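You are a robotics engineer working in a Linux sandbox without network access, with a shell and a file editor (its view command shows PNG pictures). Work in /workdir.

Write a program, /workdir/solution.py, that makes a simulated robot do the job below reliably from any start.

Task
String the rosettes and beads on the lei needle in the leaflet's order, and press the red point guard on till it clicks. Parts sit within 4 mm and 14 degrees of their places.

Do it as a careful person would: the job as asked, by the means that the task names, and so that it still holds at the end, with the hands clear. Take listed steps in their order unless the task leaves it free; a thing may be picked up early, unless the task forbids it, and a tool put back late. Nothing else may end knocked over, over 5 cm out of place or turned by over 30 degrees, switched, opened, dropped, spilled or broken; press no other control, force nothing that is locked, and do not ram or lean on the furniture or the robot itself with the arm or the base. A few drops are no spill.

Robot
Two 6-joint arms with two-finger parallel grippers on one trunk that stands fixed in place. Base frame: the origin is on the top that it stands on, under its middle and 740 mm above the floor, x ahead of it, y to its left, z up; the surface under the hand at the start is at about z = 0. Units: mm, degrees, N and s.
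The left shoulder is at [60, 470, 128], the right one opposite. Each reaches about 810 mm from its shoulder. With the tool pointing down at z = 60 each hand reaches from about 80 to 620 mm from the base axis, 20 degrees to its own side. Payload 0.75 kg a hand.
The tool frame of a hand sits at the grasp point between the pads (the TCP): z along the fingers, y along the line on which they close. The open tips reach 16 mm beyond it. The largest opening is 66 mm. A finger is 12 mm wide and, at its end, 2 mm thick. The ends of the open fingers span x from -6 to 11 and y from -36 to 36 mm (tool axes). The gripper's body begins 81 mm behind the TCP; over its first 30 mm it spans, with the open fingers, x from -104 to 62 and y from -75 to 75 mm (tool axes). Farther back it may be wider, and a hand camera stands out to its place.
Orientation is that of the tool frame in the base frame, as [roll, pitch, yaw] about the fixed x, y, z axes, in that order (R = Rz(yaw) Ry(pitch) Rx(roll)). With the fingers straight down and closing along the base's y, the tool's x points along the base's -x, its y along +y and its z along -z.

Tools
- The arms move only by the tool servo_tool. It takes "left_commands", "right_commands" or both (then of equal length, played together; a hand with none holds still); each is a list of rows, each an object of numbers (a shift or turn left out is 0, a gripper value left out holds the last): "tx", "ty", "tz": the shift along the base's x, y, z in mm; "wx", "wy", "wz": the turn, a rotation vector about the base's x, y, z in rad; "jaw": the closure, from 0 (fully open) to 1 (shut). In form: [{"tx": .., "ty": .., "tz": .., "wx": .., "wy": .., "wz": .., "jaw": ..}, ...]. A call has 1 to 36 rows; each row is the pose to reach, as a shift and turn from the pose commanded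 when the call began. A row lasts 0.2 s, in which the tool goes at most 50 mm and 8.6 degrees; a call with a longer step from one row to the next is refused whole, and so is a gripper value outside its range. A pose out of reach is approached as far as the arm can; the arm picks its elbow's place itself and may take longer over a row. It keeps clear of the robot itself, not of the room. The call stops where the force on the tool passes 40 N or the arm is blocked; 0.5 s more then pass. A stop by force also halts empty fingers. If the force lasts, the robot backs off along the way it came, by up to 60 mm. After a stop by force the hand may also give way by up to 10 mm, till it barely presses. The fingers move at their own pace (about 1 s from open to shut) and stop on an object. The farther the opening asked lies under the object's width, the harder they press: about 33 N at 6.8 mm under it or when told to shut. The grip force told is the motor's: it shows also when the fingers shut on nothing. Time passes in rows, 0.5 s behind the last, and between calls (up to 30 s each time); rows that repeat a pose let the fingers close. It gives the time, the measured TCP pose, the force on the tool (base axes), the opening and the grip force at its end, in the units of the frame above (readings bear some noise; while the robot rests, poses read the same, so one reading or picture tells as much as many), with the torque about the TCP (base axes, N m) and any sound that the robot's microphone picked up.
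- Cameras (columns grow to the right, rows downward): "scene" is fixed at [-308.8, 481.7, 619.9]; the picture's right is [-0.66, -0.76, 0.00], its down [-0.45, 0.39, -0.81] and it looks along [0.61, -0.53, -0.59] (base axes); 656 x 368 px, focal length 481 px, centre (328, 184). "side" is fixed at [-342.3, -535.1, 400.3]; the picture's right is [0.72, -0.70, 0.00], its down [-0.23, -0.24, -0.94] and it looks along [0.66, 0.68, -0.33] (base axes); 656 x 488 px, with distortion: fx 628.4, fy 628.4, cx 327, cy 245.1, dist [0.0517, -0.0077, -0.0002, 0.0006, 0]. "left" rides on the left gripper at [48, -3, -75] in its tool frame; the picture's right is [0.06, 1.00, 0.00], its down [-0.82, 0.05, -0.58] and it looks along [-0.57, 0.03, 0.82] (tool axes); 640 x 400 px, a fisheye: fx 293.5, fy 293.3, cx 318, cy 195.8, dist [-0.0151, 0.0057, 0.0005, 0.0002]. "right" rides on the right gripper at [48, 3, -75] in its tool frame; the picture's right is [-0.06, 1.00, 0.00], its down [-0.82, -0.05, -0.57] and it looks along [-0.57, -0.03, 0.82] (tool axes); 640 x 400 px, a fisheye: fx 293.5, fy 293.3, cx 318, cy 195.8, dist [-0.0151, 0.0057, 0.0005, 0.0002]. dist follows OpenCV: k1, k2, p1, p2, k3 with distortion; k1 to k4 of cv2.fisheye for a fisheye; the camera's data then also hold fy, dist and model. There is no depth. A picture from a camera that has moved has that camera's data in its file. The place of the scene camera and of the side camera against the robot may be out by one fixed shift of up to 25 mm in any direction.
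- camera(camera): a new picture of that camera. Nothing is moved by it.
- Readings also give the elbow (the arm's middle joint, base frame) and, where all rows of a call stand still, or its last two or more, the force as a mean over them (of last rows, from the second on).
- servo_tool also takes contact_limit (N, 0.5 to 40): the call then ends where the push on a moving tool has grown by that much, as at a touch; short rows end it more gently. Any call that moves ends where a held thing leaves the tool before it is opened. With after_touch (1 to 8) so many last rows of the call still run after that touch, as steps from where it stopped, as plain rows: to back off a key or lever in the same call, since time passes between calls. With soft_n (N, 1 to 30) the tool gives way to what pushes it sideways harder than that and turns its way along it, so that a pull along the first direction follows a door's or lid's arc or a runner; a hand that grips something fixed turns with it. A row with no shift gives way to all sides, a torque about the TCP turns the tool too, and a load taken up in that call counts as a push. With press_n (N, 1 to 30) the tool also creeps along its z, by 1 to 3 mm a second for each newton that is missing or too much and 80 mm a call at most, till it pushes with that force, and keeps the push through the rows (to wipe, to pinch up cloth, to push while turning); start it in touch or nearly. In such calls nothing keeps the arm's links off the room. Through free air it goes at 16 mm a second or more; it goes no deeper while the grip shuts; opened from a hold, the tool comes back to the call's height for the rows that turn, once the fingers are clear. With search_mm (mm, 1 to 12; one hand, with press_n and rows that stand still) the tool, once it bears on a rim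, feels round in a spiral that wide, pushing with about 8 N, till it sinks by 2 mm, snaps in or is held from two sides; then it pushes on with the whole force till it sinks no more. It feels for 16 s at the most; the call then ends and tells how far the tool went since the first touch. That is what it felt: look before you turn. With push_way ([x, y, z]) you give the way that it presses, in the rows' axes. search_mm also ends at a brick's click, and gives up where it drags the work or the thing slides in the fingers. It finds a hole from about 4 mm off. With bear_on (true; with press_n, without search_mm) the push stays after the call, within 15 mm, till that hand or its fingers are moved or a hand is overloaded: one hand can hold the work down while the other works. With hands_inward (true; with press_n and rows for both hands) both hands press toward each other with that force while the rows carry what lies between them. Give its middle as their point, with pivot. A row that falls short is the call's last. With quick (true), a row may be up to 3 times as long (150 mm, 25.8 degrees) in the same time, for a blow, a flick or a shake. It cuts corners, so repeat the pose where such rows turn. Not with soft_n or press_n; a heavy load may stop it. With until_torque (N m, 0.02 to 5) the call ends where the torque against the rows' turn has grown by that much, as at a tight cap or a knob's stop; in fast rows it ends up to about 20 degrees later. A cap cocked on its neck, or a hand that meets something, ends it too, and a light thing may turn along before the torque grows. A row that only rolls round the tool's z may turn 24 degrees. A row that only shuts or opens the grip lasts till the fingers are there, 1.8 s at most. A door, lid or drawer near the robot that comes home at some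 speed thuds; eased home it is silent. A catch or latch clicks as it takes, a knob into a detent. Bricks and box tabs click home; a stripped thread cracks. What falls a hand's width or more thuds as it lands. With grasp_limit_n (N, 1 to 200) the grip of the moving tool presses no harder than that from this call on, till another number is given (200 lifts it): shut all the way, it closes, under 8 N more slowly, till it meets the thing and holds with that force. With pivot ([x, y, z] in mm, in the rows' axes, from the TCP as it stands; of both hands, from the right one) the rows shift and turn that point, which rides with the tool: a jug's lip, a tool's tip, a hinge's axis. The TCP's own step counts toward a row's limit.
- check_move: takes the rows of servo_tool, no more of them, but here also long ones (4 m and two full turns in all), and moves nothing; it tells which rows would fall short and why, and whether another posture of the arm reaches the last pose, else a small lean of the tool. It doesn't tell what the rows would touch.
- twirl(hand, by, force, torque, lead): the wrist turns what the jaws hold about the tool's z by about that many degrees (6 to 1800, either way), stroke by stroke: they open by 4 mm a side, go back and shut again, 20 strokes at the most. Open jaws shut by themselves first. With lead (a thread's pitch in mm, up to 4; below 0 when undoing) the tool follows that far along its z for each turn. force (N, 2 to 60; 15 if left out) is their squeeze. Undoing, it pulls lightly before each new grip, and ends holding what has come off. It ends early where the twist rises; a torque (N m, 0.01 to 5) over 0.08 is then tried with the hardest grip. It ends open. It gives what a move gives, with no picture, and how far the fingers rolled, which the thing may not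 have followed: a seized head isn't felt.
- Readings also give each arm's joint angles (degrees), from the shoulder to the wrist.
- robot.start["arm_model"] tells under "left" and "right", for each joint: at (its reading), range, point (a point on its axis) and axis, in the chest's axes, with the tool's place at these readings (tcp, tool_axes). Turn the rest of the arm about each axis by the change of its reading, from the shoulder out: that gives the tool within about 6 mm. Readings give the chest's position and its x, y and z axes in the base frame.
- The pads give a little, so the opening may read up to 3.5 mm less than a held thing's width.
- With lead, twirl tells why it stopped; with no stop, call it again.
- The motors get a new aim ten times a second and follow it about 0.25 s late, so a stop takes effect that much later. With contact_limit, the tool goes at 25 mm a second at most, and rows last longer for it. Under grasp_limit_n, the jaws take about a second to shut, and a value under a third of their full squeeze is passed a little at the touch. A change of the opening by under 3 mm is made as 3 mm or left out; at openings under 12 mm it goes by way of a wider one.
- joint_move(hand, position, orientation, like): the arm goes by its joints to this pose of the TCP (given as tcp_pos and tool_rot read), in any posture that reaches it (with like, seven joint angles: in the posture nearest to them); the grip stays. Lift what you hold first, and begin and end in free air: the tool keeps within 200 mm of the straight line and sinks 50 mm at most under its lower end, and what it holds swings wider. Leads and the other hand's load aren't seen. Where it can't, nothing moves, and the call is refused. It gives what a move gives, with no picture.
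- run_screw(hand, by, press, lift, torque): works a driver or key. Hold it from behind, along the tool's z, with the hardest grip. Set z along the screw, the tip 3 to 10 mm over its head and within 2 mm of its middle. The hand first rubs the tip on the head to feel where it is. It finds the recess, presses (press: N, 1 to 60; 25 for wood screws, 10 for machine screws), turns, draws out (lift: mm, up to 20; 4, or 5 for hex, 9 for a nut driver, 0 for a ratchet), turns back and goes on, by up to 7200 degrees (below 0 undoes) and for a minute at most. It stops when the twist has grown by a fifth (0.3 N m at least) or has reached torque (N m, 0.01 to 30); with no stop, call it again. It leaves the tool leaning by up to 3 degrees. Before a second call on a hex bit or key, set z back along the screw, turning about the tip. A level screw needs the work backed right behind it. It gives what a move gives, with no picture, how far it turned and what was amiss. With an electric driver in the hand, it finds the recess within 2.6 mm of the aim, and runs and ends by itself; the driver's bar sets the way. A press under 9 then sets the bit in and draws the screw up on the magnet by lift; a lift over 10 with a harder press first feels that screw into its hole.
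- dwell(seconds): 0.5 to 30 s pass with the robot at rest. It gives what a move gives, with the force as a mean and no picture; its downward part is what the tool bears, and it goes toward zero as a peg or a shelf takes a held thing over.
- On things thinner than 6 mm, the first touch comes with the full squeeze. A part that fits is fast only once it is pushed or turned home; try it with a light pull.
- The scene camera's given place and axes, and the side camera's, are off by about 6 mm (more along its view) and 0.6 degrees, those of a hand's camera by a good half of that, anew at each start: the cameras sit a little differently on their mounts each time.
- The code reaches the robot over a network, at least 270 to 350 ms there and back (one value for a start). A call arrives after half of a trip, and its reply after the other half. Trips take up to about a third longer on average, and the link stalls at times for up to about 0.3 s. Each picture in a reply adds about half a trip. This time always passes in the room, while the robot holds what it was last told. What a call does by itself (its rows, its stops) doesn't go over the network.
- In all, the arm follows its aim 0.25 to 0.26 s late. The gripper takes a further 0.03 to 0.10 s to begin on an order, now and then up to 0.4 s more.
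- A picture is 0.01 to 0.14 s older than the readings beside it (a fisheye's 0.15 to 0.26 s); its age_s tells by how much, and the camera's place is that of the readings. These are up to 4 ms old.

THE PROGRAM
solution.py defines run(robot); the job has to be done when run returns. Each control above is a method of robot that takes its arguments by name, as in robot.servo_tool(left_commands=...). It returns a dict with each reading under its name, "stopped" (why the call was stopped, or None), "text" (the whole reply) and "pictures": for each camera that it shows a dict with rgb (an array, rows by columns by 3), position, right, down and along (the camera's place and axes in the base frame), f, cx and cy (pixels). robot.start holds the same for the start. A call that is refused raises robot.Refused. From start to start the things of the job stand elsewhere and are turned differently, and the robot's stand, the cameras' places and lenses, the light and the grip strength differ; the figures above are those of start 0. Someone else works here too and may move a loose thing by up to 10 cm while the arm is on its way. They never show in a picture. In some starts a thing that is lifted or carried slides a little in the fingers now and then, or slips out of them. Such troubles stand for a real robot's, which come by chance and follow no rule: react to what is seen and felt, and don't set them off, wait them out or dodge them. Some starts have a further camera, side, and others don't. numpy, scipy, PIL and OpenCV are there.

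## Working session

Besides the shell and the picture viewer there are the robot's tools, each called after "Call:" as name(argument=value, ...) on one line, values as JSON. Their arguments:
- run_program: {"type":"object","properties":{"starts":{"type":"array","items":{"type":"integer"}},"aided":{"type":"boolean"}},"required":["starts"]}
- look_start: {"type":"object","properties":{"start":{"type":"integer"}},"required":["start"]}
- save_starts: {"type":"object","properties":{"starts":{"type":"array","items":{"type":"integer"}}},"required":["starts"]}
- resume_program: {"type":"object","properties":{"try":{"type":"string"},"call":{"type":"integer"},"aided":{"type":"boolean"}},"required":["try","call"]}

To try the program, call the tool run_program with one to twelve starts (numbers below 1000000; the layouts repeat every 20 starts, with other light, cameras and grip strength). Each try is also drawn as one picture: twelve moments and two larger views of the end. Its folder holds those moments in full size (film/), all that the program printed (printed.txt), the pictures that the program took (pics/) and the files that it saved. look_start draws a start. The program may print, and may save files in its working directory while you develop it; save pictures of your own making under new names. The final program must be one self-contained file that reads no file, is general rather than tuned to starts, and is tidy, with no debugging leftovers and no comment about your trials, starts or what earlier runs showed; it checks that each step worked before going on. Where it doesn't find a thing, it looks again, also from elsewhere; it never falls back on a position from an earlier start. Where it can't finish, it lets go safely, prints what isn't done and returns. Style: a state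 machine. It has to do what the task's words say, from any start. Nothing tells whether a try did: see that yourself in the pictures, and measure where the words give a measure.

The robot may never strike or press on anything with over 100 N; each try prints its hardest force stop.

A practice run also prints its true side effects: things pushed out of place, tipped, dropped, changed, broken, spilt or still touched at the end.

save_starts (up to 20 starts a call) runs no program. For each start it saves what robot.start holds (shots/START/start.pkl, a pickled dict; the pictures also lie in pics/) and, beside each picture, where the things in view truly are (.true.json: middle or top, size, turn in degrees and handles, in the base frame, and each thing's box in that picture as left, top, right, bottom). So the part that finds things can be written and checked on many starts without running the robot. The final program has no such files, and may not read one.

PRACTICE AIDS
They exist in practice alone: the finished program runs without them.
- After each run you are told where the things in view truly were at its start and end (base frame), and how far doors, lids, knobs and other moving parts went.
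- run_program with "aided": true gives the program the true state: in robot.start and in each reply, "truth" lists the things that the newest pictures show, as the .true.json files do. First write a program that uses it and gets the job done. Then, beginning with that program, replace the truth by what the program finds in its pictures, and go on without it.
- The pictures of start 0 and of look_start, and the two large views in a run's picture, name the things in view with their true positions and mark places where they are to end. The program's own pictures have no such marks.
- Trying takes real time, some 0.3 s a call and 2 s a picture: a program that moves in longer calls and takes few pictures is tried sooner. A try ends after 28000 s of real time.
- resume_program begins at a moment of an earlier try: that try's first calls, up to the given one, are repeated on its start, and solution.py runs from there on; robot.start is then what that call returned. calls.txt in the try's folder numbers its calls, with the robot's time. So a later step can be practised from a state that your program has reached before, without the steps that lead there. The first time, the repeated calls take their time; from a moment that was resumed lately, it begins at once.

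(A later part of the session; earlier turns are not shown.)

```bash
cd /workdir && cat src/a_geom.py src/c_room.py src/d_arm.py
```

```text
from dataclasses import dataclass, replace

import cv2
import numpy as np
from scipy import ndimage, optimize
from scipy.spatial.transform import Rotation

UP = np.array([0.0, 0.0, 1.0])
HANDS = ("left", "right")
WIDEST = 66.0
BOARD_TOP = 9.0
LEAFLET_WIDTH, LEAFLET_TOP = 420.0, 270.0


@dataclass(frozen=True)
class Kind:
    """A sort of thing: a body of revolution and its colour (hue in degrees, least strength)."""
    name: str
    form: str
    radius: float
    half: float
    hue: float = None
    strength: float = 0.0


BLACK = Kind("black bead", "bead", 13.5, 11.0)
PURPLE = Kind("purple bead", "bead", 9.0, 7.0, 279, 0.2)
GREEN = Kind("green bead", "bead", 9.0, 7.0, 155, 0.2)
BLUE = Kind("blue rosette", "rosette", 24.0, 4.0, 236, 0.26)
PINK = Kind("pink rosette", "rosette", 24.0, 4.0, 316, 0.15)
WHITE = Kind("white rosette", "rosette", 24.0, 4.0)
GUARD = Kind("point guard", "guard", 7.0, 10.5, 354, 0.35)
STAND = Kind("needle stand", "disc", 55.0, 9.0, 176, 0.12)
KINDS = (BLACK, PURPLE, GREEN, BLUE, PINK, WHITE, GUARD, STAND)
LEAFLET_ORDER = (BLACK, BLUE, PURPLE, PINK, GREEN, WHITE, BLACK, PINK, PURPLE, WHITE, GREEN, BLUE, GUARD)


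# ----------------------------------------------------------------------------- geometry

def norm(v):
    return np.linalg.norm(v, axis=-1)


def unit(v):
    v = np.asarray(v, float)
    return v / np.maximum(norm(v), 1e-12)[..., None]


def turn(vector):
    """Rotation matrices of rotation vectors."""
    v = np.asarray(vector, float)
    angle = np.maximum(norm(v), 1e-12)[..., None, None]
    k = np.cross(np.eye(3), v[..., None, :]) / angle
    return np.eye(3) + np.sin(angle) * k + (1 - np.cos(angle)) * k @ k


def turn_vector(matrix):
    return Rotation.from_matrix(matrix).as_rotvec()


def squared_up(matrix):
    u, _, v = np.linalg.svd(np.asarray(matrix, float))
    return u @ v


def apply(matrix, vector):
    return np.einsum("...ij,...j->...i", matrix, vector)


def angle_between(a, b):
    return np.degrees(np.arccos(np.clip(np.sum(unit(a) * unit(b), -1), -1, 1)))


def turn_about(axis, a, b):
    """The angle about the axis that brings direction a round to direction b."""
    a, b = np.cross(axis, a), np.cross(axis, b)
    return np.arctan2(np.cross(a, b) @ axis, a @ b)


def swing(a, b):
    """The shortest rotation that takes direction a to direction b."""
    return turn(unit(np.cross(a, b)) * np.radians(angle_between(a, b)))


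def across(axis):
    """Two unit vectors at right angles to the axis and to each other."""
    a = unit(np.cross(axis, [1.0, 0, 0] if abs(unit(axis)[0]) < 0.8 else [0, 1.0, 0]))
    return a, np.cross(unit(axis), a)


def wrapped(degrees):
    return (degrees + 180) % 360 - 180


def flat(heading):
    return np.array([np.cos(np.radians(heading)), np.sin(np.radians(heading)), 0.0])


def bearing(vector):
    return np.degrees(np.arctan2(vector[1], vector[0]))


def attitude(heading, lean):
    """Tool axes with level jaws: the camera side faces the heading, and the fingers lean towards it."""
    lean = np.radians(lean)
    z = flat(heading) * np.sin(lean) - UP * np.cos(lean)
    x = flat(heading) * np.cos(lean) + UP * np.sin(lean)
    return np.column_stack([x, np.cross(z, x), z])


class Chain:
    """Kinematics of one arm, built from the robot's own arm model."""

    def __init__(self, start, hand):
        model = start["arm_model"][hand]
        live = [i for i, (low, high) in enumerate(model["range"]) if high > low]
        chest, axes = np.array(start["chest position"]), squared_up(start["chest axes"])
        self.live = live
        self.limits = np.radians(model["range"])[live]
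        self.zero = np.radians(model["at"])[live]
        self.points = np.array(model["point"])[live] @ axes + chest
        self.axes = unit(np.array(model["axis"])[live] @ axes)
        self.tcp = np.array(model["tcp"]) @ axes + chest
        self.tool = squared_up(np.array(model["tool_axes"]) @ axes).T
        self.shoulder = self.points[1]
        self.hand_length = norm(self.tcp - self.points[4])
        self.span = norm(self.points[2] - self.points[1]) + norm(self.points[4] - self.points[2])

    def links(self, q):
        """TCP, tool axes, and each joint's point and axis, for one or many sets of joint angles."""
        q = np.asarray(q, float)
        rot = np.broadcast_to(np.eye(3), q.shape[:-1] + (3, 3))
        shift = np.zeros(q.shape[:-1] + (3,))
        points, axes = [], []
        for i in range(6):
            axes.append(rot @ self.axes[i])
            points.append(rot @ self.points[i] + shift)
            step = turn(axes[-1] * (q[..., i, None] - self.zero[i]))
            rot, shift = step @ rot, apply(step, shift - points[-1]) + points[-1]
        return rot @ self.tcp + shift, rot @ self.tool, np.stack(points, -2), np.stack(axes, -2)

    def pose(self, q):
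        return self.links(q)[:2]

    def follow(self, p, rot, q):
        """The joint angles next to q that give this pose, or None."""
        q = np.array(q, float)
        for _ in range(30):
            here, now, points, axes = self.links(q)
            miss = np.r_[p - here, 100 * turn_vector(rot @ now.T)]
            if norm(miss) < 0.005:
                return q
            jac = np.hstack([np.cross(axes, here - points), 100 * axes]).T
            step = np.linalg.solve(jac.T @ jac + np.eye(6), jac.T @ miss)
            q += step * min(1.0, 0.35 / np.abs(step).max())
        return None

    def allows(self, q):
        """Whether the joints keep off their limits, off full stretch and off the wrist's dead point."""
        if q is None:
            return False
        inside = np.all((q > self.limits[:, 0] + np.radians(5)) & (q < self.limits[:, 1] - np.radians(5)))
        stretch = norm(self.links(q)[2][4] - self.shoulder) / self.span
        return bool(inside and 0.3 < stretch < 0.975 and abs(q[3]) < np.radians(115) and q[4] > np.radians(16))

    def solve(self, p, rot):
        """Joint angles for a pose with the elbow up and the wrist unflipped, or None if out of reach."""
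        wrist = p - rot[:, 2] * self.hand_length - self.shoulder
        if not 0.3 < norm(wrist) / self.span < 0.975:
            return None
        q = np.radians([0.0, 0.0, 90.0, 0.0, 70.0, 0.0])
        swung = bearing(wrist) - bearing(self.points[4] - self.shoulder)
        q[0] = self.zero[0] + np.radians(wrapped(swung)) * np.sign(self.axes[0, 2])
        seed = self.pose(q)[1]
        q = self.follow(wrist + self.shoulder + seed[:, 2] * self.hand_length, seed, q)
        if q is None:
            return None
        q[3:] = 0, np.pi / 2, 0
        for joint, column in ((3, 2), (4, 2), (5, 0)):
            _, now, _, axes = self.links(q)
            q[joint] += turn_about(axes[joint], now[:, column], rot[:, column])
        q = self.follow(p, rot, np.radians(wrapped(np.degrees(q))))
        return q if self.allows(q) else None


# ----------------------------------------------------------------------------- keeping clear

CARRY_HEIGHT, TRAVEL_HEIGHT = 75.0, 285.0
FINGER_BALLS = np.array([(1, 12, 6.5), (2, 1, 9), (5, -14, 12), (9, -34, 18), (14, -60, 25)], float)  # out, z, radius
BODY_BALLS = np.array([(0, y, -100, 28) for y in (-52, -18, 18, 52)]
                      + [(-78, 0, -105, 43), (-42, 0, -115, 25), (50, 0, -82, 18),
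                         (0, 0, -135, 36), (0, 0, -170, 38), (0, 0, -205, 44)], float)
FINGERS = slice(0, 2 * len(FINGER_BALLS))
BODY = slice(2 * len(FINGER_BALLS), None)


def arm_balls(chain, q, opening):
    """Centres and radii of balls that wrap the fingers, the hand and the arm at these joint angles."""
    p, rot, points, _ = chain.links(q)
    fingers = [(0, side * (opening / 2 + out), z, radius) for side in (-1, 1) for out, z, radius in FINGER_BALLS]
    hand = np.vstack([fingers, BODY_BALLS])
    shoulder, elbow, wrist = (points[..., i, None, :] for i in (1, 2, 4))
    steps = np.linspace(0.15, 1, 7)[:, None]
    centres = [p[..., None, :] + hand[:, :3] @ np.swapaxes(rot, -1, -2),
               wrist + (elbow - wrist) * steps, shoulder + (elbow - shoulder) * steps[2:]]
    return np.concatenate(centres, -2), np.r_[hand[:, 3], 48, 44, 34, 32, 32, 38, 45, [40] * 5]


def outside(solid, points):
    """How far points lie outside a solid that is given by its planes (outward normal, offset)."""
    return norm(np.maximum(points @ solid[:, :3].T - solid[:, 3], 0))


class Room:
    """What an arm has to keep clear of: upright posts, balls, solids bounded by planes, and the table."""

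    def __init__(self, arm, other, posts, solids):
        trunk = [(-0.3 * max(z - 90, 0), 0, z, 28) for z in range(110, 600, 30)]
        bases = [(0, 0, 50, 110)] + [(arm.chain.shoulder[0], side * arm.chain.shoulder[1], *size)
                                     for side in (-1, 1) for size in ((111, 80), (70, 160))]
        self.arm, self.solids, self.balls = arm, solids, np.array(trunk, float)
        if other is not None:
            centres, radii = arm_balls(other.chain, other.joints(), other.width)
            self.balls = np.vstack([trunk, np.c_[centres, radii + 10]])
        self.posts = np.array(bases + list(posts), float)

    def gaps(self, q, opening):
        """The free space round each of the arm's balls."""
        centres, radii = arm_balls(self.arm.chain, q, opening)
        sideways = norm(centres[..., None, :2] - self.posts[:, :2]) - self.posts[:, 2]
        above = centres[..., None, 2] - self.posts[:, 3]
        gaps = np.hypot(np.maximum(sideways, 0), np.maximum(above, 0)).min(-1)
        gaps = np.minimum(gaps, (norm(centres[..., None, :] - self.balls[:, :3]) - self.balls[:, 3]).min(-1))
        for solid in self.solids:
            gaps = np.minimum(gaps, outside(solid, centres))
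        gaps[..., BODY] = np.minimum(gaps[..., BODY], centres[..., BODY, 2] - BOARD_TOP)
        return (gaps - radii)[..., :-5]

    def rise(self, q, top, or_sink=False):
        """Joint angles along the way straight up from q to this height, or as far as the arm reaches."""
        chain, path = self.arm.chain, [q]
        p, rot = chain.pose(q)
        top = top if or_sink else max(top, p[2])
        for z in np.linspace(p[2], top, int(np.ceil(abs(top - p[2]) / 15)) + 1)[1:]:
            next_q = chain.follow(np.r_[p[:2], z], rot, path[-1])
            if not chain.allows(next_q):
                break
            path.append(next_q)

    def route(self, goal, opening, load=0.0):
        """Legs of joint angles that lead to the goal: up, across and down again. A load is kept low where it can be."""
        chain, start = self.arm.chain, self.arm.joints()
        hub = chain.solve(np.r_[chain.shoulder[:2] + 300 * flat(-45 * self.arm.side)[:2], 320], attitude(135 * self.arm.side, 0))
        ways = [(0, 0), (110, 0), (TRAVEL_HEIGHT, 0), (TRAVEL_HEIGHT + 45, 0), (TRAVEL_HEIGHT, 1), (0, 1)]
        if load and chain.pose(start)[0][2] < CARRY_HEIGHT + 30:
            ways = [(CARRY_HEIGHT + more, 0) for more in (0, 15, 30)] + ways
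        for top, by_hub in ways:
            low = 0 < top < 110
            up, down = self.rise(start, top), self.rise(goal, top, low)[::-1]
            stops = [up[-1]] + [np.r_[hub[:5], (start[5] + goal[5]) / 2]] * by_hub + [down[0]]
            level = np.vstack([np.linspace(a, b, int(np.degrees(np.abs(b - a).max()) / 1.5) + 2)
                               for a, b in zip(stops, stops[1:])])
            tips = chain.pose(level)[0]
            gaps = self.gaps(level, opening)
            gaps[:, FINGERS] -= load
            wanted = np.minimum(18.0, np.minimum(*(gaps[end] - 3 + 0.15 * norm(tips - tips[end])[:, None] for end in (0, -1))))
            short = norm(tips - tips[0]).max() < 110 and np.degrees(np.abs(goal - start).max()) < 30
            high = top >= TRAVEL_HEIGHT or gaps.min() >= 18 and tips[:, 2].min() > (55 if low else 85)
            last = self.gaps(down, opening)
            clear = last.min() > 15 if low else last[:, FINGERS].min() > -3 and last[:, BODY].min() > 3
            if np.all(gaps >= wanted) and (short or high) and clear:
                return [leg for leg in (up, level, down) if len(leg) > 1]
        return None


# ----------------------------------------------------------------------------- arms

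STICTION_STEP = 0.5  # how much farther the aim goes when the joints stick


class Trouble(Exception):
    """A step did not come out as it should."""


class OutOfReach(Trouble):
    """The arm could not get to a pose."""


class Arm:
    """One arm: its readings, its calibration and the ways it moves. Poses are true ones unless named as read."""

    def __init__(self, robot, hand):
        self.robot, self.hand = robot, hand
        self.side = 1 if hand == "left" else -1
        self.chain = Chain(robot.start, hand)
        self.errors = np.zeros(17)  # joint offsets (6), sag (5), shift (3) and turn (3) of the camera's mount
        self.clicks, self.shut = 0, False
        self.white = neutral([robot.start["pictures"][hand]["rgb"]])
        self.note(robot.start)
        self.aim = p, rot = self.chain.pose(self.q)
        picture = robot.start["pictures"][hand]
        self.mount = (rot.T @ (np.array(picture["position"]) - p),
                      rot.T @ squared_up(np.transpose([picture[k] for k in ("right", "down", "along")])))

    def note(self, reply):
        """Take over the readings of a reply."""
        def reading(name):
            return np.array(reply[f"{self.hand}_{name}"], float)

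        rot = Rotation.from_euler("xyz", reading("tool_rot"), degrees=True).as_matrix()
        coarse = np.radians(reading("joint angles"))[self.chain.live]
        fine = self.chain.follow(reading("tcp_pos"), rot, coarse)
        self.q = coarse if fine is None else fine
        self.force, self.width, self.squeeze = reading("force"), float(reading("grip_width")), float(reading("gripper_force"))
        self.clicks += any(word in str(reply.get("heard")) for word in ("snap", "click"))

    def holds(self):
        return self.shut and self.width > 8 and self.squeeze > 2

    def bend(self, q, errors=None):
        """How far the true joint angles lie from their readings."""
        errors = self.errors if errors is None else errors
        p, rot, points, axes = self.chain.links(q)
        levers = np.cross(axes, (p - 110 * rot[..., 2])[..., None, :] - points)[..., 2] / 300
        return np.radians(errors[:6] + np.r_[0, errors[6:11]] * levers)

    def joints(self):
        return self.q + self.bend(self.q)

    def pose(self):
        return self.chain.pose(self.joints())

    def camera_in_tool(self, errors=None):
        errors = self.errors if errors is None else errors
        return self.mount[0] + errors[11:14], turn(np.radians(errors[14:17])) @ self.mount[1]

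    def eye(self, q, errors=None):
        p, rot = self.chain.pose(q + self.bend(q, errors))
        place, axes = self.camera_in_tool(errors)
        return p + rot @ place, rot @ axes

    def look(self):
        return View(self, self.robot.camera(camera=self.hand)["pictures"][self.hand])

    def order(self, control, poses, opening=None, **options):
        """Hand poses as read to one of the robot's controls, and give its reply."""
        rows = []
        for p, rot in poses:
            step = np.r_[p - self.aim[0], turn_vector(rot @ self.aim[1].T)]
            rows.append(dict(zip(("tx", "ty", "tz", "wx", "wy", "wz"), map(float, step))))
            if opening is not None:
                rows[-1]["jaw"] = float(np.clip(1 - opening / WIDEST, 0, 1))
        try:
            return control(**{self.hand + "_commands": rows}, **options)
        except self.robot.Refused as refusal:
            raise Trouble(f"a move was refused ({refusal})")

    def may_come_down(self, p, rot):
        """Whether the robot's own guard lets the hand come down onto a pose near by, and a little beyond."""
        q = self.chain.solve(p, rot)
        p, rot = self.chain.pose(q - self.bend(q))
        return "fall short:" not in self.order(self.robot.check_move, [(p + z * UP, rot) for z in (35, 15, -6)])["text"]

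    def play(self, poses, opening=None, **options):
        """Run through poses as read; a stop or a pose out of reach raises Trouble."""
        reply = self.order(self.robot.servo_tool, poses, opening, **options)
        self.note(reply)
        self.aim = self.chain.pose(self.q)
        self.shut |= opening == 0
        if reply["stopped"]:
            raise Trouble(f"the {self.hand} arm was {reply['stopped']}")
        if "out of reach" in reply["text"]:
            raise OutOfReach(f"the {self.hand} arm fell short of a pose")
        self.aim = poses[-1]
        self.shut &= not opening

    def travel(self, legs, opening=None, pace=30.0):
        """Follow legs of true joint angles, resting a moment at the end of each."""
        poses = [self.aim]
        for leg in legs:
            for p, rot in zip(*self.chain.pose(leg - self.bend(leg))):
                poses += [(p, rot)]
            poses += [poses[-1]]
        poses = paced(poses, pace) + [poses[-1]]
        for first in range(0, len(poses), 25):
            self.play(poses[first:first + 25], opening)

    def nudge(self, shift):
        p, rot = self.aim
        rows = int(norm(shift) / 10) + 1
        self.play([(p + np.multiply(shift, k / rows), rot) for k in range(1, rows + 1)])

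    def set_opening(self, opening):
        self.play([self.aim] * 5, opening)

    def grip(self, force):
        """Shut the fingers with this force, and wait until they are at rest."""
        for rows in (6, 1, 1, 1, 1):
            before = self.width
            self.play([self.aim] * rows, 0, grasp_limit_n=force)
            if abs(self.width - before) < 0.6:
                break

    def lag(self):
        """How far the hand stays above its aim."""
        return self.chain.pose(self.q)[0][2] - self.aim[0][2]

    def lift(self, height, steered=0.0):
        """Raise the hand by about this much, whatever its aim trails by; the steered part is done in short steps."""
        start = self.pose()[0]
        for _ in range(14):
            moved = self.pose()[0] - start
            if moved[2] > height - 4:
                break
            if steered and moved[2] < steered:
                self.nudge(UP * (3 + max(self.lag(), 0) / 2) - 0.8 * moved * [1, 1, 0])
            else:
                self.nudge(UP * (height - moved[2] + max(self.lag(), 0) + 3))

    def lower(self, point, goal, gate, tolerance, push=None):
        """Steer a point of the hand down onto the goal, passing the gate's height only when in line.

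        Ends where the hand is held up or, with a push (N), at that force or a click. Gives the height still missing."""
        outward = unit((goal - self.chain.shoulder) * [1, 1, 0])
        ways = np.array([outward, np.cross(UP, outward)])
        earlier, wound, height, free, waits, drop, clicks = np.zeros(2), np.zeros(2), None, None, 0, 0.0, self.clicks
        for _ in range(90):
            p, now = self.pose()
            here = p + now @ point
            aside, short, clear = ways @ (goal - here), here[2] - goal[2], here[2] - gate
            if height is not None and (free is None or clear > 0 and height - here[2] > 0.6 * drop > 0):
                free = self.lag(), self.force[2]
            pressed, trailing = (self.force[2] - free[1], self.lag() - free[0]) if free and clear < 1 else (0, 0)
            held_up = trailing > 6 or trailing > 3 and pressed > 5
            if short < 0.6 or (held_up if push is None else pressed > push or self.clicks > clicks):
                return max(short, 0.0)
            if push is not None and pressed > 5 and norm(aside) > 2.5:
                break
            drop = min(np.clip(0.4 * clear, 1.8, 9) if clear > -2 else 3.0, max(short, 1.2))
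            if 0 < clear < 9 and norm(aside) > tolerance + 0.15 * clear and waits < 12:
                drop, waits = 0.0, waits + 1
            stuck = (np.abs(aside) > 0.4) & (aside * earlier > 0.7 * earlier ** 2)
            freed = ~stuck & (aside * np.sign(wound) < 0.6)
            steer = 0.5 * aside * (np.abs(aside) > 0.25) + STICTION_STEP * np.sign(aside) * stuck - np.clip(0.35 * wound, -1.4, 1.4) * freed
            earlier, wound, height = aside, (wound + steer * stuck) * ~freed, here[2]
            self.nudge(steer @ ways - drop * UP)
        raise Trouble(f"the {self.hand} hand could not be steered down")


def paced(poses, pace):
    """Rows along a string of poses, none longer than the pace or than a small turn; repeated poses stay."""
    rows, last = [], poses[0]
    for i in range(1, len(poses)):
        here, after = poses[i], poses[min(i + 1, len(poses) - 1)]
        if here is not after and here is not poses[i - 1] and stride(last, after, pace) <= 1:
            continue
        count = max(1, int(np.ceil(stride(last, here, pace))))
        spin = turn_vector(here[1] @ last[1].T)
        rows += [(last[0] + (here[0] - last[0]) * k / count, turn(spin * k / count) @ last[1])
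                 for k in range(1, count + 1)]
        last = here
    return rows


def stride(a, b, pace):
    return max(norm(b[0] - a[0]) / pace, np.degrees(norm(turn_vector(b[1] @ a[1].T))) / 7)
```

```bash
cd /workdir && cat src/b_view.py src/e_survey.py
```

```text
# ----------------------------------------------------------------------------- pictures

class View:
    """A hand camera's picture, with the joint readings and the opening at which it was taken."""

    def __init__(self, arm, picture):
        self.arm, self.q, self.width = arm, arm.q.copy(), arm.width
        self.rgb = np.asarray(picture["rgb"], np.uint8)
        self.focal = np.array([picture["f"], picture["fy"]])
        self.middle = np.array([picture["cx"], picture["cy"]])
        self.dist = np.r_[picture["dist"][3::-1], 1.0]
        self.errors = self.camera = None

    def eye(self):
        """The camera's place and axes in the base frame, by the arm's present calibration."""
        if self.errors is not self.arm.errors:
            self.errors, self.camera = self.arm.errors, self.arm.eye(self.q)
        return self.camera

    def pixels(self, local):
        """Where points given in the camera's axes show in the picture."""
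        side = np.maximum(norm(local[..., :2]), 1e-9)
        angle = np.arctan2(side, local[..., 2])
        return self.middle + self.focal * local[..., :2] * (angle * np.polyval(self.dist, angle ** 2) / side)[..., None]

    def project(self, points):
        place, axes = self.eye()
        return self.pixels((np.asarray(points, float) - place) @ axes)

    def rays(self, pixels):
        """Directions in the base frame along which the camera sees these pixels."""
        plane = (np.asarray(pixels, float) - self.middle) / self.focal
        spread = angle = np.maximum(norm(plane), 1e-9)
        for _ in range(5):
            angle = spread / np.polyval(self.dist, angle ** 2)
        local = np.concatenate([plane * (np.sin(angle) / spread)[..., None], np.cos(angle)[..., None]], -1)
        return local @ self.eye()[1].T

    def on_level(self, pixels, height):
        """The points at this height that the pixels show."""
        place, rays = self.eye()[0], self.rays(pixels)
        return place + rays * ((height - place[2]) / np.minimum(rays[..., 2], -1e-3))[..., None]

    def colours(self, pixels):
        """The white-balanced colours at these pixels."""
        at = np.asarray(pixels, np.float32)
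        found = cv2.remap(self.rgb.astype(np.float32), at.reshape(len(at), -1, 2), None, cv2.INTER_LINEAR)
        return found.reshape(at.shape[:-1] + (3,)) / self.arm.white

    def level(self):
        """The usual brightness of the lit surroundings."""
        bright = self.rgb[::4, ::4].max(-1)
        return float(np.median(bright[bright > 0.55 * np.percentile(bright, 85)]))

    def hidden(self):
        """Where the fingers, other large dark things or the lens's rim hide the table."""
        dark = (cv2.blur(self.rgb, (3, 3)).max(-1) < 0.47 * self.level()).astype(np.uint8)
        _, labels, stats, _ = cv2.connectedComponentsWithStats(dark)
        edge = np.unique(np.r_[labels[-1], labels[:, 0], labels[:, -1]])
        mask = np.isin(labels, edge[(edge > 0) & (stats[edge, cv2.CC_STAT_AREA] > 1500)]).astype(np.uint8)
        mask[[0, -1]] = mask[:, [0, -1]] = 1
        return cv2.dilate(mask, np.ones((3, 3)))


def neutral(pictures):
    """The colour cast that the pictures have in common."""
    rgb = np.concatenate([np.asarray(p, float)[::4, ::4].reshape(-1, 3) for p in pictures])
    logs = np.log(rgb[(rgb.min(1) > 80) & (rgb.max(1) < 245)])
    return np.exp(np.median(logs - logs.mean(1, keepdims=True), 0)).astype(np.float32)


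def tint(rgb):
    """Colour without brightness, as a complex number: its angle is the hue, its size the strength."""
    r, g, b = np.moveaxis(np.log(rgb + 12), -1, 0)
    return (2 * r - g - b) / 3 + 1j * (g - b) / np.sqrt(3)


def coloured(shade, kind):
    """Which tints are those of this kind of thing."""
    turned = shade * np.exp(-1j * np.radians(kind.hue))
    return (turned.real > kind.strength) & (np.abs(turned.imag) < 0.36 * turned.real)


@dataclass
class Sighting:
    """A thing seen in one picture."""
    kind: Kind
    view: View
    pixel: np.ndarray

    def place(self):
        return self.view.on_level(self.pixel, usual_height(self.kind))


def usual_height(kind):
    return 21.0 if kind.form == "rosette" else BOARD_TOP + min(kind.half, kind.radius) - 2 * (kind is not STAND)


def disc(radius):
    return cv2.getStructuringElement(cv2.MORPH_ELLIPSE, (2 * radius + 1,) * 2)


def masks(kind, shade, bright, ground):
    """The parts of a map that look like this kind of thing; a white rosette shows by its brightness or by its slits."""
    if kind is BLACK:
        return [((bright < 0.58 * ground) & (np.abs(shade) < 0.2), 1)]
    if kind is not WHITE:
        return [(coloured(shade, kind), 3 if kind.form == "rosette" else 1)]
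    slits = cv2.morphologyEx(np.log(bright + 12), cv2.MORPH_BLACKHAT, disc(2))
    return [((bright > 1.15 * ground) & (np.abs(shade) < 0.12), 3),
            ((slits > 0.07) & (np.abs(ndimage.gaussian_filter(shade, 2)) < 0.12), 5)]


def sightings(view, kinds=KINDS, height=18.0, step=1.25):
    """All that looks like one of the kinds, sought in a map of the table drawn from the picture."""
    eye = view.eye()[0]
    reach = np.arange(-1.45, 1.45, step / (eye[2] - height)) * (eye[2] - height)
    xs, ys = (reach[(low < eye[i] + reach) & (eye[i] + reach < high)] + eye[i]
              for i, (low, high) in enumerate(((-150, 700), (-680, 680))))
    grid = np.stack([*np.meshgrid(xs, ys, indexing="ij"), np.full((len(xs), len(ys)), height)], -1)
    pixels = view.project(grid).astype(np.float32)
    hidden = cv2.remap(view.hidden(), pixels, None, cv2.INTER_NEAREST, borderValue=1) > 0
    hidden[[0, -1]] = hidden[:, [0, -1]] = True
    rgb = cv2.GaussianBlur(view.colours(pixels), (0, 0), 0.7)
    shade, bright = tint(rgb), np.clip(rgb.max(-1), 1, 255)
    ground = cv2.medianBlur(bright.astype(np.uint8), 2 * int(38 / step) + 1) + 1.0
    found = []
    for kind, mask, gap in ((kind, *entry) for kind in kinds for entry in masks(kind, shade, bright, ground)):
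        mask = cv2.morphologyEx((mask & ~hidden).astype(np.uint8), cv2.MORPH_CLOSE, disc(gap))
        mask = cv2.morphologyEx(ndimage.binary_fill_holes(mask).astype(np.uint8), cv2.MORPH_OPEN, disc(int(kind.radius / 3 / step) + 1))
        for contour in cv2.findContours(mask, cv2.RETR_EXTERNAL, cv2.CHAIN_APPROX_NONE)[0]:
            hull = cv2.convexHull(contour)
            moments = cv2.moments(hull)
            if moments["m00"] < 20:
                continue
            column, row = moments["m10"] / moments["m00"], moments["m01"] / moments["m00"]
            place = np.array([xs[0] + row * step, ys[0] + column * step, height])
            slant = 1 / unit(eye - place)[2]
            stretch = slant if kind.form in ("bead", "guard") else 1 + 0.3 * (slant - 1)
            size = (np.sqrt(moments["m00"] / np.pi / stretch) + 0.5) * step / (8.2 if kind is GUARD else kind.radius)
            low, high = np.linalg.eigvalsh([[moments["mu20"], moments["mu11"]], [moments["mu11"], moments["mu02"]]])
            inside = cv2.fillConvexPoly(np.zeros_like(mask), hull, 1)
            rim = cv2.dilate(inside, disc(3)) > cv2.dilate(inside, disc(1))
            plain = (np.abs(shade[rim]) < 0.19) | coloured(shade[rim], STAND) & (kind not in (GREEN, STAND))
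            plausible = ((0.62 if kind in (GREEN, PURPLE) else 0.72) < size < 1.25
                         and cv2.contourArea(contour) > 0.85 * moments["m00"]
                         and np.sqrt(high / low) < stretch * (1.8 if kind is GUARD else 1.3)
                         and hidden[rim].mean() < 0.04 and plain.mean() > 0.6)
            if kind is WHITE:
                plausible = plausible and bright[inside > 0].mean() > 0.75 * ground[inside > 0].mean()
            if plausible and not any(other.kind is kind and norm(other.place() - place) < kind.radius for other in found):
                found.append(Sighting(kind, view, view.project(place)))
    return found


# ----------------------------------------------------------------------------- calibration and survey

BOARD_EDGES = ((-95, 165), (-330, 330))  # the board and its pins, measured from the needle
ROSETTE_PINS = [(x, y) for x in (-30, 60) for y in (125, 205, 285)]
BEAD_PINS = [(x, y) for x in (-35, 35) for y in (-120, -185, -250)] + [(105, -185)]
FINGER_END = 17.0
ERROR_SPREAD = np.r_[1.0, 1.2, 1.2, 1.5, 1.5, 2.5, [1.0] * 5, [4.0] * 3, [0.8] * 3]


def finger_corners(width):
    """The inner corners of the finger ends on the camera's side, in the tool frame."""
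    return np.array([(6.0, side * (width / 2 + 0.4), FINGER_END) for side in (-1, 1)])


def seen_corners(view):
    """Where those corners show in a picture: the index and pixel of each one that stands out clearly."""
    place, axes = view.arm.camera_in_tool()
    for index, guess in enumerate(view.pixels((finger_corners(view.width) - place) @ axes)):
        inward, zoom, reach = 1 - 2 * index, 4, 26
        patch = cv2.getRectSubPix(view.rgb, (2 * reach + 1,) * 2, tuple(guess), patchType=cv2.CV_32F).mean(-1)
        patch = cv2.resize(cv2.GaussianBlur(patch, (0, 0), 0.6), None, fx=zoom, fy=zoom, interpolation=cv2.INTER_CUBIC)
        limit, corner = 0.5 * view.level(), None
        for _ in range(2):
            labels = ndimage.label(patch < limit)[0]
            rows, columns = np.nonzero(labels == max(np.bincount(labels[-1], minlength=2)[1:].argmax() + 1, 1))
            if not len(rows):
                break
            best = np.argmax(0.6 * inward * columns - 0.8 * rows)
            corner = np.array([columns[best], rows[best]])
            near = patch[max(corner[1] - 6 * zoom, 0):corner[1] + 6 * zoom, max(corner[0] - 6 * zoom, 0):corner[0] + 6 * zoom]
            limit = (np.percentile(near, 3) + np.percentile(near, 60)) / 2
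        if corner is not None and np.all((corner > 4 * zoom) & (corner < len(patch) - 4 * zoom)):
            yield index, guess + (corner + 0.5) / zoom - 0.5 - reach


def grouped(found, gate):
    """Sightings gathered by the thing that they show, the most often seen first."""
    groups, left = [], list(found)
    places = {id(s): s.place() for s in found}
    while left:
        def company(seed):
            nearest = {}
            for s in sorted(left, key=lambda s: -norm(places[id(s)] - places[id(seed)])):
                if s.kind is seed.kind and norm(places[id(s)] - places[id(seed)]) < gate:
                    nearest[id(s.view)] = s
            return list(nearest.values())

        groups.append(max(map(company, left), key=len))
        left = [s for s in left if not any(s is t for t in groups[-1])]
    return groups


def adjust(arms, groups, corners):
    """Fit the arms' errors and the things' places to the sightings and the finger corners."""
    views = list({id(s.view): s.view for group in groups for s in group}.values())
    heights = np.array([usual_height(group[0].kind) for group in groups])
    slack = np.array([1.5 if group[0].kind.form in ("rosette", "disc") else 6.0 for group in groups])
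    seen = [[(i, s.pixel) for i, group in enumerate(groups) for s in group if s.view is view] for view in views]
    seen = [(view, [i for i, _ in pairs], np.array([pixel for _, pixel in pairs])) for view, pairs in zip(views, seen)]
    size = len(ERROR_SPREAD)

    def softened(misses):
        return (misses / (1 + (norm(misses)[:, None] / 2.5) ** 2) ** 0.25).ravel()

    def misses(x):
        places, out = x[2 * size:].reshape(-1, 3), []
        for arm, errors in zip(arms, (x[:size], x[size:2 * size])):
            own = [entry for entry in seen if entry[0].arm is arm]
            eyes = arm.eye(np.array([view.q for view, _, _ in own]).reshape(-1, 6), errors)
            out += [softened((view.pixels((places[which] - eye) @ axes) - pixels) / 0.8)
                    for (view, which, pixels), eye, axes in zip(own, *eyes)]
            place, axes = arm.camera_in_tool(errors)
            tips = [(view, finger_corners(view.width)[index], pixel) for view, index, pixel in corners if view.arm is arm]
            if tips:
                lens, points, pixels = tips[0][0], np.array([t[1] for t in tips]), np.array([t[2] for t in tips])
                out.append(softened((lens.pixels((points - place) @ axes) - pixels) / 0.8))
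            out.append(errors / ERROR_SPREAD)
        return np.concatenate(out + [(places[:, 2] - heights) / slack])

    guess = [arm.errors for arm in arms] + [np.median([s.place() for s in group], 0) for group in groups]
    x = optimize.least_squares(misses, np.concatenate(guess), ftol=1e-4, max_nfev=25).x
    for arm, errors in zip(arms, (x[:size], x[size:2 * size])):
        arm.errors = errors


def located(group):
    """The place where the sightings of one thing meet."""
    guess = np.median([s.place() for s in group], 0)
    return optimize.least_squares(lambda p: np.r_[np.ravel([s.view.project(p) - s.pixel for s in group]), (p[2] - guess[2]) / 6],
                                  guess, loss="soft_l1").x


def crossing(starts, rays, other_starts, other_rays):
    """Where pairs of rays come closest, and by how much they miss each other there."""
    normal = np.cross(rays, other_rays)
    along = np.sum(np.cross(other_starts - starts, other_rays) * normal, -1) / np.maximum(norm(normal) ** 2, 1e-9)
    return starts + rays * along[:, None], np.abs(np.sum((other_starts - starts) * unit(normal), -1))


def find_easel(views):
    """The planes that bound the leaflet on its easel (outward normal, offset), from its print seen in stereo."""
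    sift, prints = cv2.SIFT_create(contrastThreshold=0.03), []
    ys, zs = np.meshgrid(np.arange(480, -480, -1.0), np.arange(330, -60, -1.0))
    for view in views:
        pixels = view.project(np.stack([430 + 0.5 * zs, ys, zs], -1)).astype(np.float32)
        free = cv2.remap(1 - view.hidden(), pixels, None, cv2.INTER_NEAREST)
        face = cv2.remap(cv2.cvtColor(view.rgb, cv2.COLOR_RGB2GRAY), pixels, None, cv2.INTER_CUBIC)
        marks, looks = sift.detectAndCompute(face, cv2.erode(free, disc(4)))
        if len(marks) > 10:
            columns, rows = np.array([mark.pt for mark in marks]).astype(int).T
            prints.append((view.eye()[0], view.rays(pixels[rows, columns]), looks))
    points = [np.zeros((0, 3))]
    for i, (eye, rays, looks) in enumerate(prints):
        for other_eye, other_rays, other_looks in prints[:i]:
            pairs = [(a.queryIdx, a.trainIdx) for a, b in cv2.BFMatcher().knnMatch(looks, other_looks, 2) if a.distance < 0.8 * b.distance]
            if pairs and norm(eye - other_eye) > 60:
                first, second = np.transpose(pairs)
                spots, miss = crossing(eye, rays[first], other_eye, other_rays[second])
                points.append(spots[(miss < 4) & (spots[:, 0] > 250) & (spots[:, 2] > 15) & (spots[:, 2] < 320)])
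    points, best = np.vstack(points), np.zeros((0, 3))
    for trio in np.random.default_rng(0).integers(0, max(len(points), 1), (400 * (len(points) > 2), 3)):
        normal = unit(np.cross(*(points[trio[1:]] - points[trio[0]])))
        on_plane = points[np.abs((points - points[trio[0]]) @ normal) < 4]
        if 0.25 < abs(normal[2]) < 0.65 and len(on_plane) > len(best):
            best = on_plane
    if len(best) < 25:
        return None
    middle = best.mean(0)
    front = np.linalg.svd(best - middle, full_matrices=False)[2][2]
    front *= np.sign(front[2])
    side = unit(np.cross(UP, front))
    ends = np.percentile(best @ side, [1, 99])
    unseen = max(LEAFLET_WIDTH - np.ptp(ends), 0) + 5
    return np.array([(*front, front @ middle + 4), (*side, ends[1] + unseen), (*-side, unseen - ends[0]), (*UP, LEAFLET_TOP)])


def lay_board(stand, rosettes):
    """The board as a solid, and its pins as posts; its turn about the stand follows from the rosettes on their pins."""
    def fit(angle):
        pins = stand + np.array(ROSETTE_PINS) @ turn(UP * np.radians(angle))[:2, :2].T
        return sum(min(norm(pins - place).min(), 20) for place in rosettes) + abs(angle) / 100

    axes = turn(UP * np.radians(min(np.arange(-180, 180, 0.5), key=fit)))
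    sides = [(*way * axes[:, i], way * (axes[:2, i] @ stand + edge)) for i in (0, 1) for way, edge in zip((-1, 1), BOARD_EDGES[i])]
    pins = [(*stand + axes[:2, :2] @ pin, 2.0, top) for pins, top in ((ROSETTE_PINS, 23.0), (BEAD_PINS, 15.0)) for pin in pins]
    return np.array(sides + [(*UP, BOARD_TOP)]), pins
```

```bash
cd /workdir && cat src/f_parts.py src/g_plan.py
```

```text
# ----------------------------------------------------------------------------- measuring from close by

NEEDLE_TIP, COLLAR_TOP, DISC_TOP = 197.0, 35.0, 27.0
HOLE_RIM = (2.0, 3.1)  # radii just inside and just outside a hole's edge
GLOSS = 0.95  # a bead's rim mirrors its surroundings, so it looks this much narrower than it is
PROFILES = {"rosette": [(21.7, -4), (23.6, -1.5), (23.6, 1.5), (21.7, 4)],
            "guard": [(7.0, -10.5), (7.0, 2.5), (6.4, 5.4), (4.9, 8.1), (2.7, 9.9), (0.5, 10.5)],
            "disc": [(55.0, -9), (55.0, 5), (51.0, 9)]}


@dataclass(eq=False)
class Thing:
    """A part, or the stand, with its middle and the direction of its hole (None until seen from close by)."""
    kind: Kind
    place: np.ndarray
    axis: np.ndarray = None
    scale: float = 1.0
    pinch: tuple = (0.0, 0.0, 0.0)  # the way along which it is squashed; its square is the share of the width lost

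    def shaped(self, offsets):
        return self.scale * (offsets - (offsets @ self.pinch)[..., None] * self.pinch)

    def stands(self):
        return self.axis is None or abs(self.axis[2]) > (0.98 if self.kind.form == "rosette" else 0.9)

    def height(self):
        """How high its middle lies above what it rests on."""
        if self.stands():
            return self.kind.half
        return self.kind.radius * norm(self.axis[:2]) + self.kind.half if self.kind.form == "rosette" else self.kind.radius

    def post(self):
        size = max(self.kind.radius, self.kind.half)
        return (*self.place[:2], size, self.place[2] + (self.height() if self.kind.form == "rosette" else size))


def lattice(reach, count):
    """Level shifts in a square grid."""
    steps = np.linspace(-reach, reach, count)
    return np.array([(x, y, 0.0) for x in steps for y in steps])


def circle(count):
    angles = np.linspace(0, 2 * np.pi, count, endpoint=False)
    return np.column_stack([np.cos(angles), np.sin(angles)])


def silhouette(view, thing):
    """The corners of a thing's outline in the picture, and the outward normals of the sides that follow them."""
    kind, axis = thing.kind, thing.axis
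    if kind.form == "bead":
        angles = np.linspace(-1, 1, 13) * np.arcsin(kind.half / kind.radius)
        rings = kind.radius * np.column_stack([GLOSS * np.cos(angles), np.sin(angles)])
    else:
        rings = np.array(PROFILES[kind.form])
    points = rings[:, 1, None, None] * axis + rings[:, 0, None, None] * (circle(48) @ np.array(across(axis)))
    pixels = view.project(thing.place + thing.shaped(points.reshape(-1, 3)))
    corners = pixels[cv2.convexHull(pixels.astype(np.float32), returnPoints=False)[:, 0]]
    return corners, unit(np.roll(corners, -1, 0) - corners)[:, ::-1] * [1, -1]


def edges(view, thing, reach):
    """Pixels on the thing's true outline, sought within reach (a share of its size) of the expected one."""
    kind = thing.kind
    corners, normals = silhouette(view, thing)
    sides = np.roll(corners, -1, 0) - corners
    way = np.r_[0, np.cumsum(norm(sides))]
    marks = np.linspace(0, way[-1], 60, endpoint=False)
    side = np.searchsorted(way, marks, "right") - 1
    starts, normals = corners[side] + unit(sides[side]) * (marks - way[side])[:, None], normals[side]
    reach = max(reach * way[-1] / (2 * np.pi), 2.5)
    steps = np.arange(-reach - 3, reach + 3.1, 0.5)
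    lines = starts[:, None] + steps[:, None] * normals[:, None]
    rgb = sum(view.colours(lines + k * normals[:, None, ::-1] * [1, -1]) for k in (-1, 0, 1)) / 3
    change = norm(rgb[:, 8:-4] - rgb[:, 4:-8])
    if kind.hue is None:
        body = np.median(view.colours(0.8 * starts + 0.2 * view.project(thing.place)), 0)
        likeness = np.exp(-(np.log((rgb.mean(-1) + 12) / (body.mean() + 12)) / 0.45) ** 2 - (np.abs(tint(rgb) - tint(body)) / 0.15) ** 2)
    else:
        turned = tint(rgb) * np.exp(-1j * np.radians(kind.hue))
        likeness = np.clip((turned.real - 1.5 * np.abs(turned.imag)) / kind.strength - 0.3, 0, 1)
        if kind is STAND:
            change = 200 * (turned.real[:, 4:-8] - turned.real[:, 8:-4])
    score = change * (likeness[:, :-12] - likeness[:, 12:])
    rows, best = np.arange(len(starts)), score.argmax(1)
    weights = np.maximum(change - 0.6 * change[rows, best, None], 0) * (np.abs(np.arange(score.shape[1]) - best[:, None]) <= 3)
    found = starts + normals * ((weights @ steps[6:-6]) / np.maximum(weights.sum(1), 1e-9))[:, None]
    beyond = (found + 3 * normals).astype(np.float32)[:, None]
    covered = cv2.remap(view.hidden(), beyond, None, cv2.INTER_NEAREST, borderValue=1)[:, 0] > 0
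    return found[~covered & (score[rows, best] > 5) & (change[rows, best] > 0)]


def mouth(view, thing, axis, spread):
    """The pixel of the hole's mouth, sought within spread (degrees) of the axis, or None if none stands out."""
    grid = lattice(1, 61)[:, :2]
    offsets, towards = grid[norm(grid) <= 1] @ np.array(across(axis)), view.eye()[0] - thing.place
    axis = axis * np.sign(axis @ towards)
    if thing.kind.form == "bead":
        normals = apply(turn(offsets * np.radians(spread)), axis)
        normals = normals[angle_between(normals, towards) < 68]
        spots = thing.place + thing.kind.half * normals
    else:
        spots, normals = thing.place + thing.kind.half * axis + 5 * offsets, np.tile(axis, (len(offsets), 1))
    if not len(spots) or thing.kind.form not in ("bead", "rosette"):
        return None
    first = unit(np.cross(normals, across(axis)[0]))
    spokes = thing.shaped(circle(16) @ np.stack([first, np.cross(normals, first)], 1))
    inner, outer = (np.log(view.colours(view.project(spots[:, None] + radius * spokes)) + 12) for radius in HOLE_RIM)
    contrast = norm(outer - inner) * np.where((outer - inner).sum(-1) > 0, 1.0, 0.6)
    score = np.sort(contrast, 1)[:, 1:9].mean(1)
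    weights = np.maximum(score - 0.7 * score.max(), 0) * (norm(spots - spots[score.argmax()]) < 1.5)
    return view.project(weights @ spots / weights.sum()) if score.max() > 0.2 else None


def shape_misses(thing, evidence):
    """By how much the thing's outline and mouth miss what the views show, with large misses softened."""
    misses = []
    for view, pixels, opening in evidence:
        corners, normals = silhouette(view, thing)
        misses.append((pixels @ normals.T - np.sum(corners * normals, 1)).max(1))
        if opening is not None:
            facing = np.sign(thing.axis @ (view.eye()[0] - thing.place))
            misses.append(np.tile(view.project(thing.place + facing * (thing.kind.half - 1.0) * thing.axis) - opening, 8))
    misses = np.concatenate(misses) / 0.6
    return np.sign(misses) * np.sqrt(np.log1p(misses ** 2))


def fit_shape(thing, evidence, depth_slack, tilt_slack):
    """The thing shifted, tilted, scaled and squashed a little so as to suit the evidence best."""
    sideways, depth = np.array(across(thing.axis)), unit(thing.place - evidence[-1][0].eye()[0])

    def varied(x):
        return Thing(thing.kind, thing.place + x[:3], turn(np.radians(x[3:5]) @ sideways) @ thing.axis,
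                     thing.scale + x[5] / 100, thing.pinch + np.any(thing.pinch) * x[6:] @ sideways / 100)

    def misses(x):
        return np.r_[shape_misses(varied(x), evidence), x[:3] @ depth / depth_slack, x[3:5] / tilt_slack,
                     (varied(x).scale - 1) / 0.02, x[6:] / 10]

    return varied(optimize.least_squares(misses, np.zeros(8), x_scale=[1, 1, 1, 6, 6, 3, 6, 6], ftol=2e-3, max_nfev=15).x)


def centred(thing, evidence):
    """The thing shifted so that its outline lies evenly among the edge pixels."""
    for _ in range(3):
        slopes, gaps = [0.3 * np.eye(3)], [np.zeros(3)]
        for view, pixels, _ in evidence:
            corners, normals = silhouette(view, thing)
            beyond = pixels @ normals.T - np.sum(corners * normals, 1)
            slopes.append(normals[beyond.argmax(1)] @ (view.project(thing.place + np.eye(3)) - view.project(thing.place)).T)
            gaps.append(beyond.max(1))
        thing = replace(thing, place=thing.place + np.linalg.lstsq(np.vstack(slopes), np.concatenate(gaps), rcond=None)[0])
    return thing


def likely_poses(thing, evidence):
    """The few ways of lying that suit the evidence best, for a part whose axis is not known yet."""
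    if thing.kind is GUARD:
        poses = [centred(replace(thing, axis=axis), evidence) for axis in [UP, -UP] + [flat(heading) for heading in range(0, 360, 15)]]
    else:
        poses = [thing] + [replace(thing, axis=attitude(heading, lean)[:, 0]) for heading in range(0, 360, 15) for lean in (0, 20, 40, 55)]
    best, second = sorted(poses, key=lambda pose: norm(shape_misses(pose, evidence)))[:2]
    reverse = replace(best, axis=best.axis * [-1, -1, 1])
    return [best, second, centred(reverse, evidence) if thing.kind is GUARD else reverse]


def refined(thing, evidence, depth_slack, tilt_slack):
    """The thing fitted to the evidence and then to its edges sought anew, with these; None if too few show."""
    thing = fit_shape(thing, evidence, depth_slack, tilt_slack)
    evidence = [(view, edges(view, thing, 0.0), opening) for view, _, opening in evidence]
    if min(len(pixels) for _, pixels, _ in evidence) < 12:
        return None
    return fit_shape(thing, evidence, depth_slack, tilt_slack), evidence


def misfit(thing, entry):
    return np.mean(shape_misses(thing, [entry]) ** 2)


def agrees(thing, evidence):
    return max(misfit(thing, entry) for entry in evidence) < 1.25 and abs(thing.scale - 1) < 0.08


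def measure(views, thing, depth_slack=6.0, tilt_slack=10.0):
    """The thing as the close views show it, or None if they do not agree on it."""
    known, form = thing.axis is not None, thing.kind.form
    thing = replace(thing, axis=thing.axis if known else UP)
    evidence = [(view, edges(view, thing, 0.7 if form == "guard" and not known else 0.3), None) for view in views]
    if min(len(pixels) for _, pixels, _ in evidence) < 12:
        return None
    thing = fit_shape(thing, evidence, depth_slack, 0.1)
    evidence = [(view, pixels, mouth(view, thing, *((thing.axis, 30) if known or form != "bead" else (unit(view.eye()[0] - thing.place), 68))))
                for view, pixels, _ in evidence]
    starts = likely_poses(thing, evidence) if not known and form in ("bead", "guard") else [thing]
    fits = [fit for start in starts if (fit := refined(start, evidence, depth_slack, tilt_slack))]
    if not fits:
        return None
    thing, evidence = min(fits, key=lambda fit: sum(misfit(centred(fit[0], [entry]), entry) for entry in fit[1]))
    return thing if agrees(thing, evidence) else None


def seek(view, thing, shifts, depth_slack=1.0, tilt_slack=0.1):
    """The thing as one view shows it: where it is expected, or else near one of these shifts from there."""
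    found = measure([view], thing, depth_slack, tilt_slack)
    if found is None:
        moved = [replace(thing, place=thing.place + shift) for shift in shifts]
        for guess in sorted(moved, key=lambda t: -len(edges(view, t, 0.15)))[:3]:
            found = found or measure([view], guess, 2 * depth_slack, tilt_slack)
    return found


def needle_line(view, stand):
    """A level line through the bare needle's point, as its normal and offset, or None if the needle does not show."""
    foot = view.on_level(view.project(stand.place + (COLLAR_TOP - DISC_TOP + STAND.half) * UP), NEEDLE_TIP)
    point = np.r_[stand.place[:2], NEEDLE_TIP]
    normal, shifts = unit(np.cross(UP, point - foot)), np.arange(-7, 7.01, 0.1)
    strip = foot + np.linspace(0.6, 0.95, 12)[:, None] * (point + shifts[:, None, None] * normal - foot)
    profile = np.log(view.colours(view.project(strip)) + 12).mean(1)
    contrast = norm(profile - ndimage.median_filter(profile, (75, 1), mode="nearest"))
    weights = np.maximum(contrast - 0.4 * contrast.max(), 0) * (np.abs(shifts - shifts[contrast.argmax()]) < 2.5)
    return (normal[:2], normal @ point + weights @ shifts / weights.sum()) if contrast.max() > 0.12 else None


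# ----------------------------------------------------------------------------- planning

STANDING_LEAN, LYING_LEAN = 30.0, 58.0  # the hand's lean at the needle, for parts that were taken standing or lying
PICK_LEANS = (-36.0, 40.0)
HEADINGS = np.arange(-180.0, 180.0, 15.0)
HOVER = 48.0


@dataclass
class Grasp:
    """A way to take a part: the hand, its attitude, and the lean at which it will hold the part upright, if it will."""
    arm: Arm
    thing: Thing
    heading: float
    lean: float
    upright: float

    def rot(self):
        return attitude(self.heading, self.lean)

    def near(self, other, degrees):
        """Whether the other grasp is made by the same hand in an attitude within so many degrees."""
        return other.arm is self.arm and max(abs(wrapped(other.heading - self.heading)), abs(other.lean - self.lean)) < degrees

    def endwise(self):
        """How far the jaws close along the part's hole, from 0 to 1."""
        return 0.0 if self.thing.stands() else abs(self.thing.axis @ self.rot()[:, 1])

    def opening(self):
        kind = self.thing.kind
        return min(2 * max(kind.radius, kind.half * self.endwise()) + 13, WIDEST)

    def point(self):
        """Where between the fingers the part's middle has to lie for their ends to stay just above its support."""
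        height, lean = self.thing.height(), np.radians(self.lean)
        if self.thing.kind.form == "rosette" and self.thing.place[2] > 17:
            height += 4
        inset = np.clip(3.3 + 0.7 * (height - 7) + max(30 - abs(self.lean), 0) / 11, 2, 6)
        depth = np.clip((height - 2.4 - inset * abs(np.sin(lean))) / np.cos(lean), 1, 7)
        return np.array([np.sign(lean) * (inset - 6), 0.0, FINGER_END - depth])

    def tcp(self):
        return self.thing.place - self.rot() @ self.point()


@dataclass
class Station:
    """How an arm comes to the needle, and where it finds the stand and (for each lean) the needle's point."""
    heading: float
    lookout: np.ndarray  # from the needle's point to where the camera sees the stand past a held part
    stand: Thing
    tips: dict


def merit(room, p, rot, opening, rise=HOVER):
    """How roomy and easy a pose and the way down to it are; None if they will not do."""
    chain = room.arm.chain
    q = chain.solve(p, rot)
    if q is None:
        return None
    path = room.rise(q, p[2] + rise)
    gaps = room.gaps(path, opening)
    fingers, body = gaps[:, FINGERS].min(), gaps[:, BODY].min()
    if chain.pose(path[-1])[0][2] < p[2] + rise - 1 or fingers < -2 or body < 4:
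        return None
    joints = np.degrees(path[-1])
    stretch = norm(chain.links(q)[2][4] - chain.shoulder) / chain.span
    strain = (max(abs(joints[3]) - 40, 0) + max(45 - joints[4], 0) + max(joints[4] - 105, 0) + max(abs(joints[5]) - 130, 0)) / 5
    return 2 * min(fingers, 10) + min(body, 30) - strain - 60 * max(stretch - 0.7, 0) - max(np.degrees(q[2]) - 140, 0)


def ways_to_string(thing):
    """Headings and leans (at the part, at the needle) that bring the part upright with level jaws."""
    if thing.stands():
        return [(heading + aside, STANDING_LEAN + more, STANDING_LEAN) for heading in HEADINGS for aside in (0, 7.5) for more in (0, 6)]
    ways = []
    for axis in [thing.axis] + [-thing.axis] * (thing.kind.form == "bead"):
        tilt = angle_between(axis, UP)
        for upright in (STANDING_LEAN, LYING_LEAN):
            for heading, lean in ((bearing(axis), upright - tilt), (bearing(-axis), upright + tilt)):
                allowed = np.clip(lean, *PICK_LEANS)
                if abs(allowed - lean) < 7:
                    ways.append((heading, allowed, upright))
    return ways


def ways_to_shift(thing):
    """Headings and leans at which the part can be taken so as to lay it down elsewhere."""
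    headings = HEADINGS
    if thing.kind is GUARD and not thing.stands():
        headings = wrapped(bearing(thing.axis) + np.arange(0, 360, 90))
    return [(heading, lean, None) for heading in headings for lean in (36.0, 30.0, 15.0, 0.0, -15.0, -30.0)]
```

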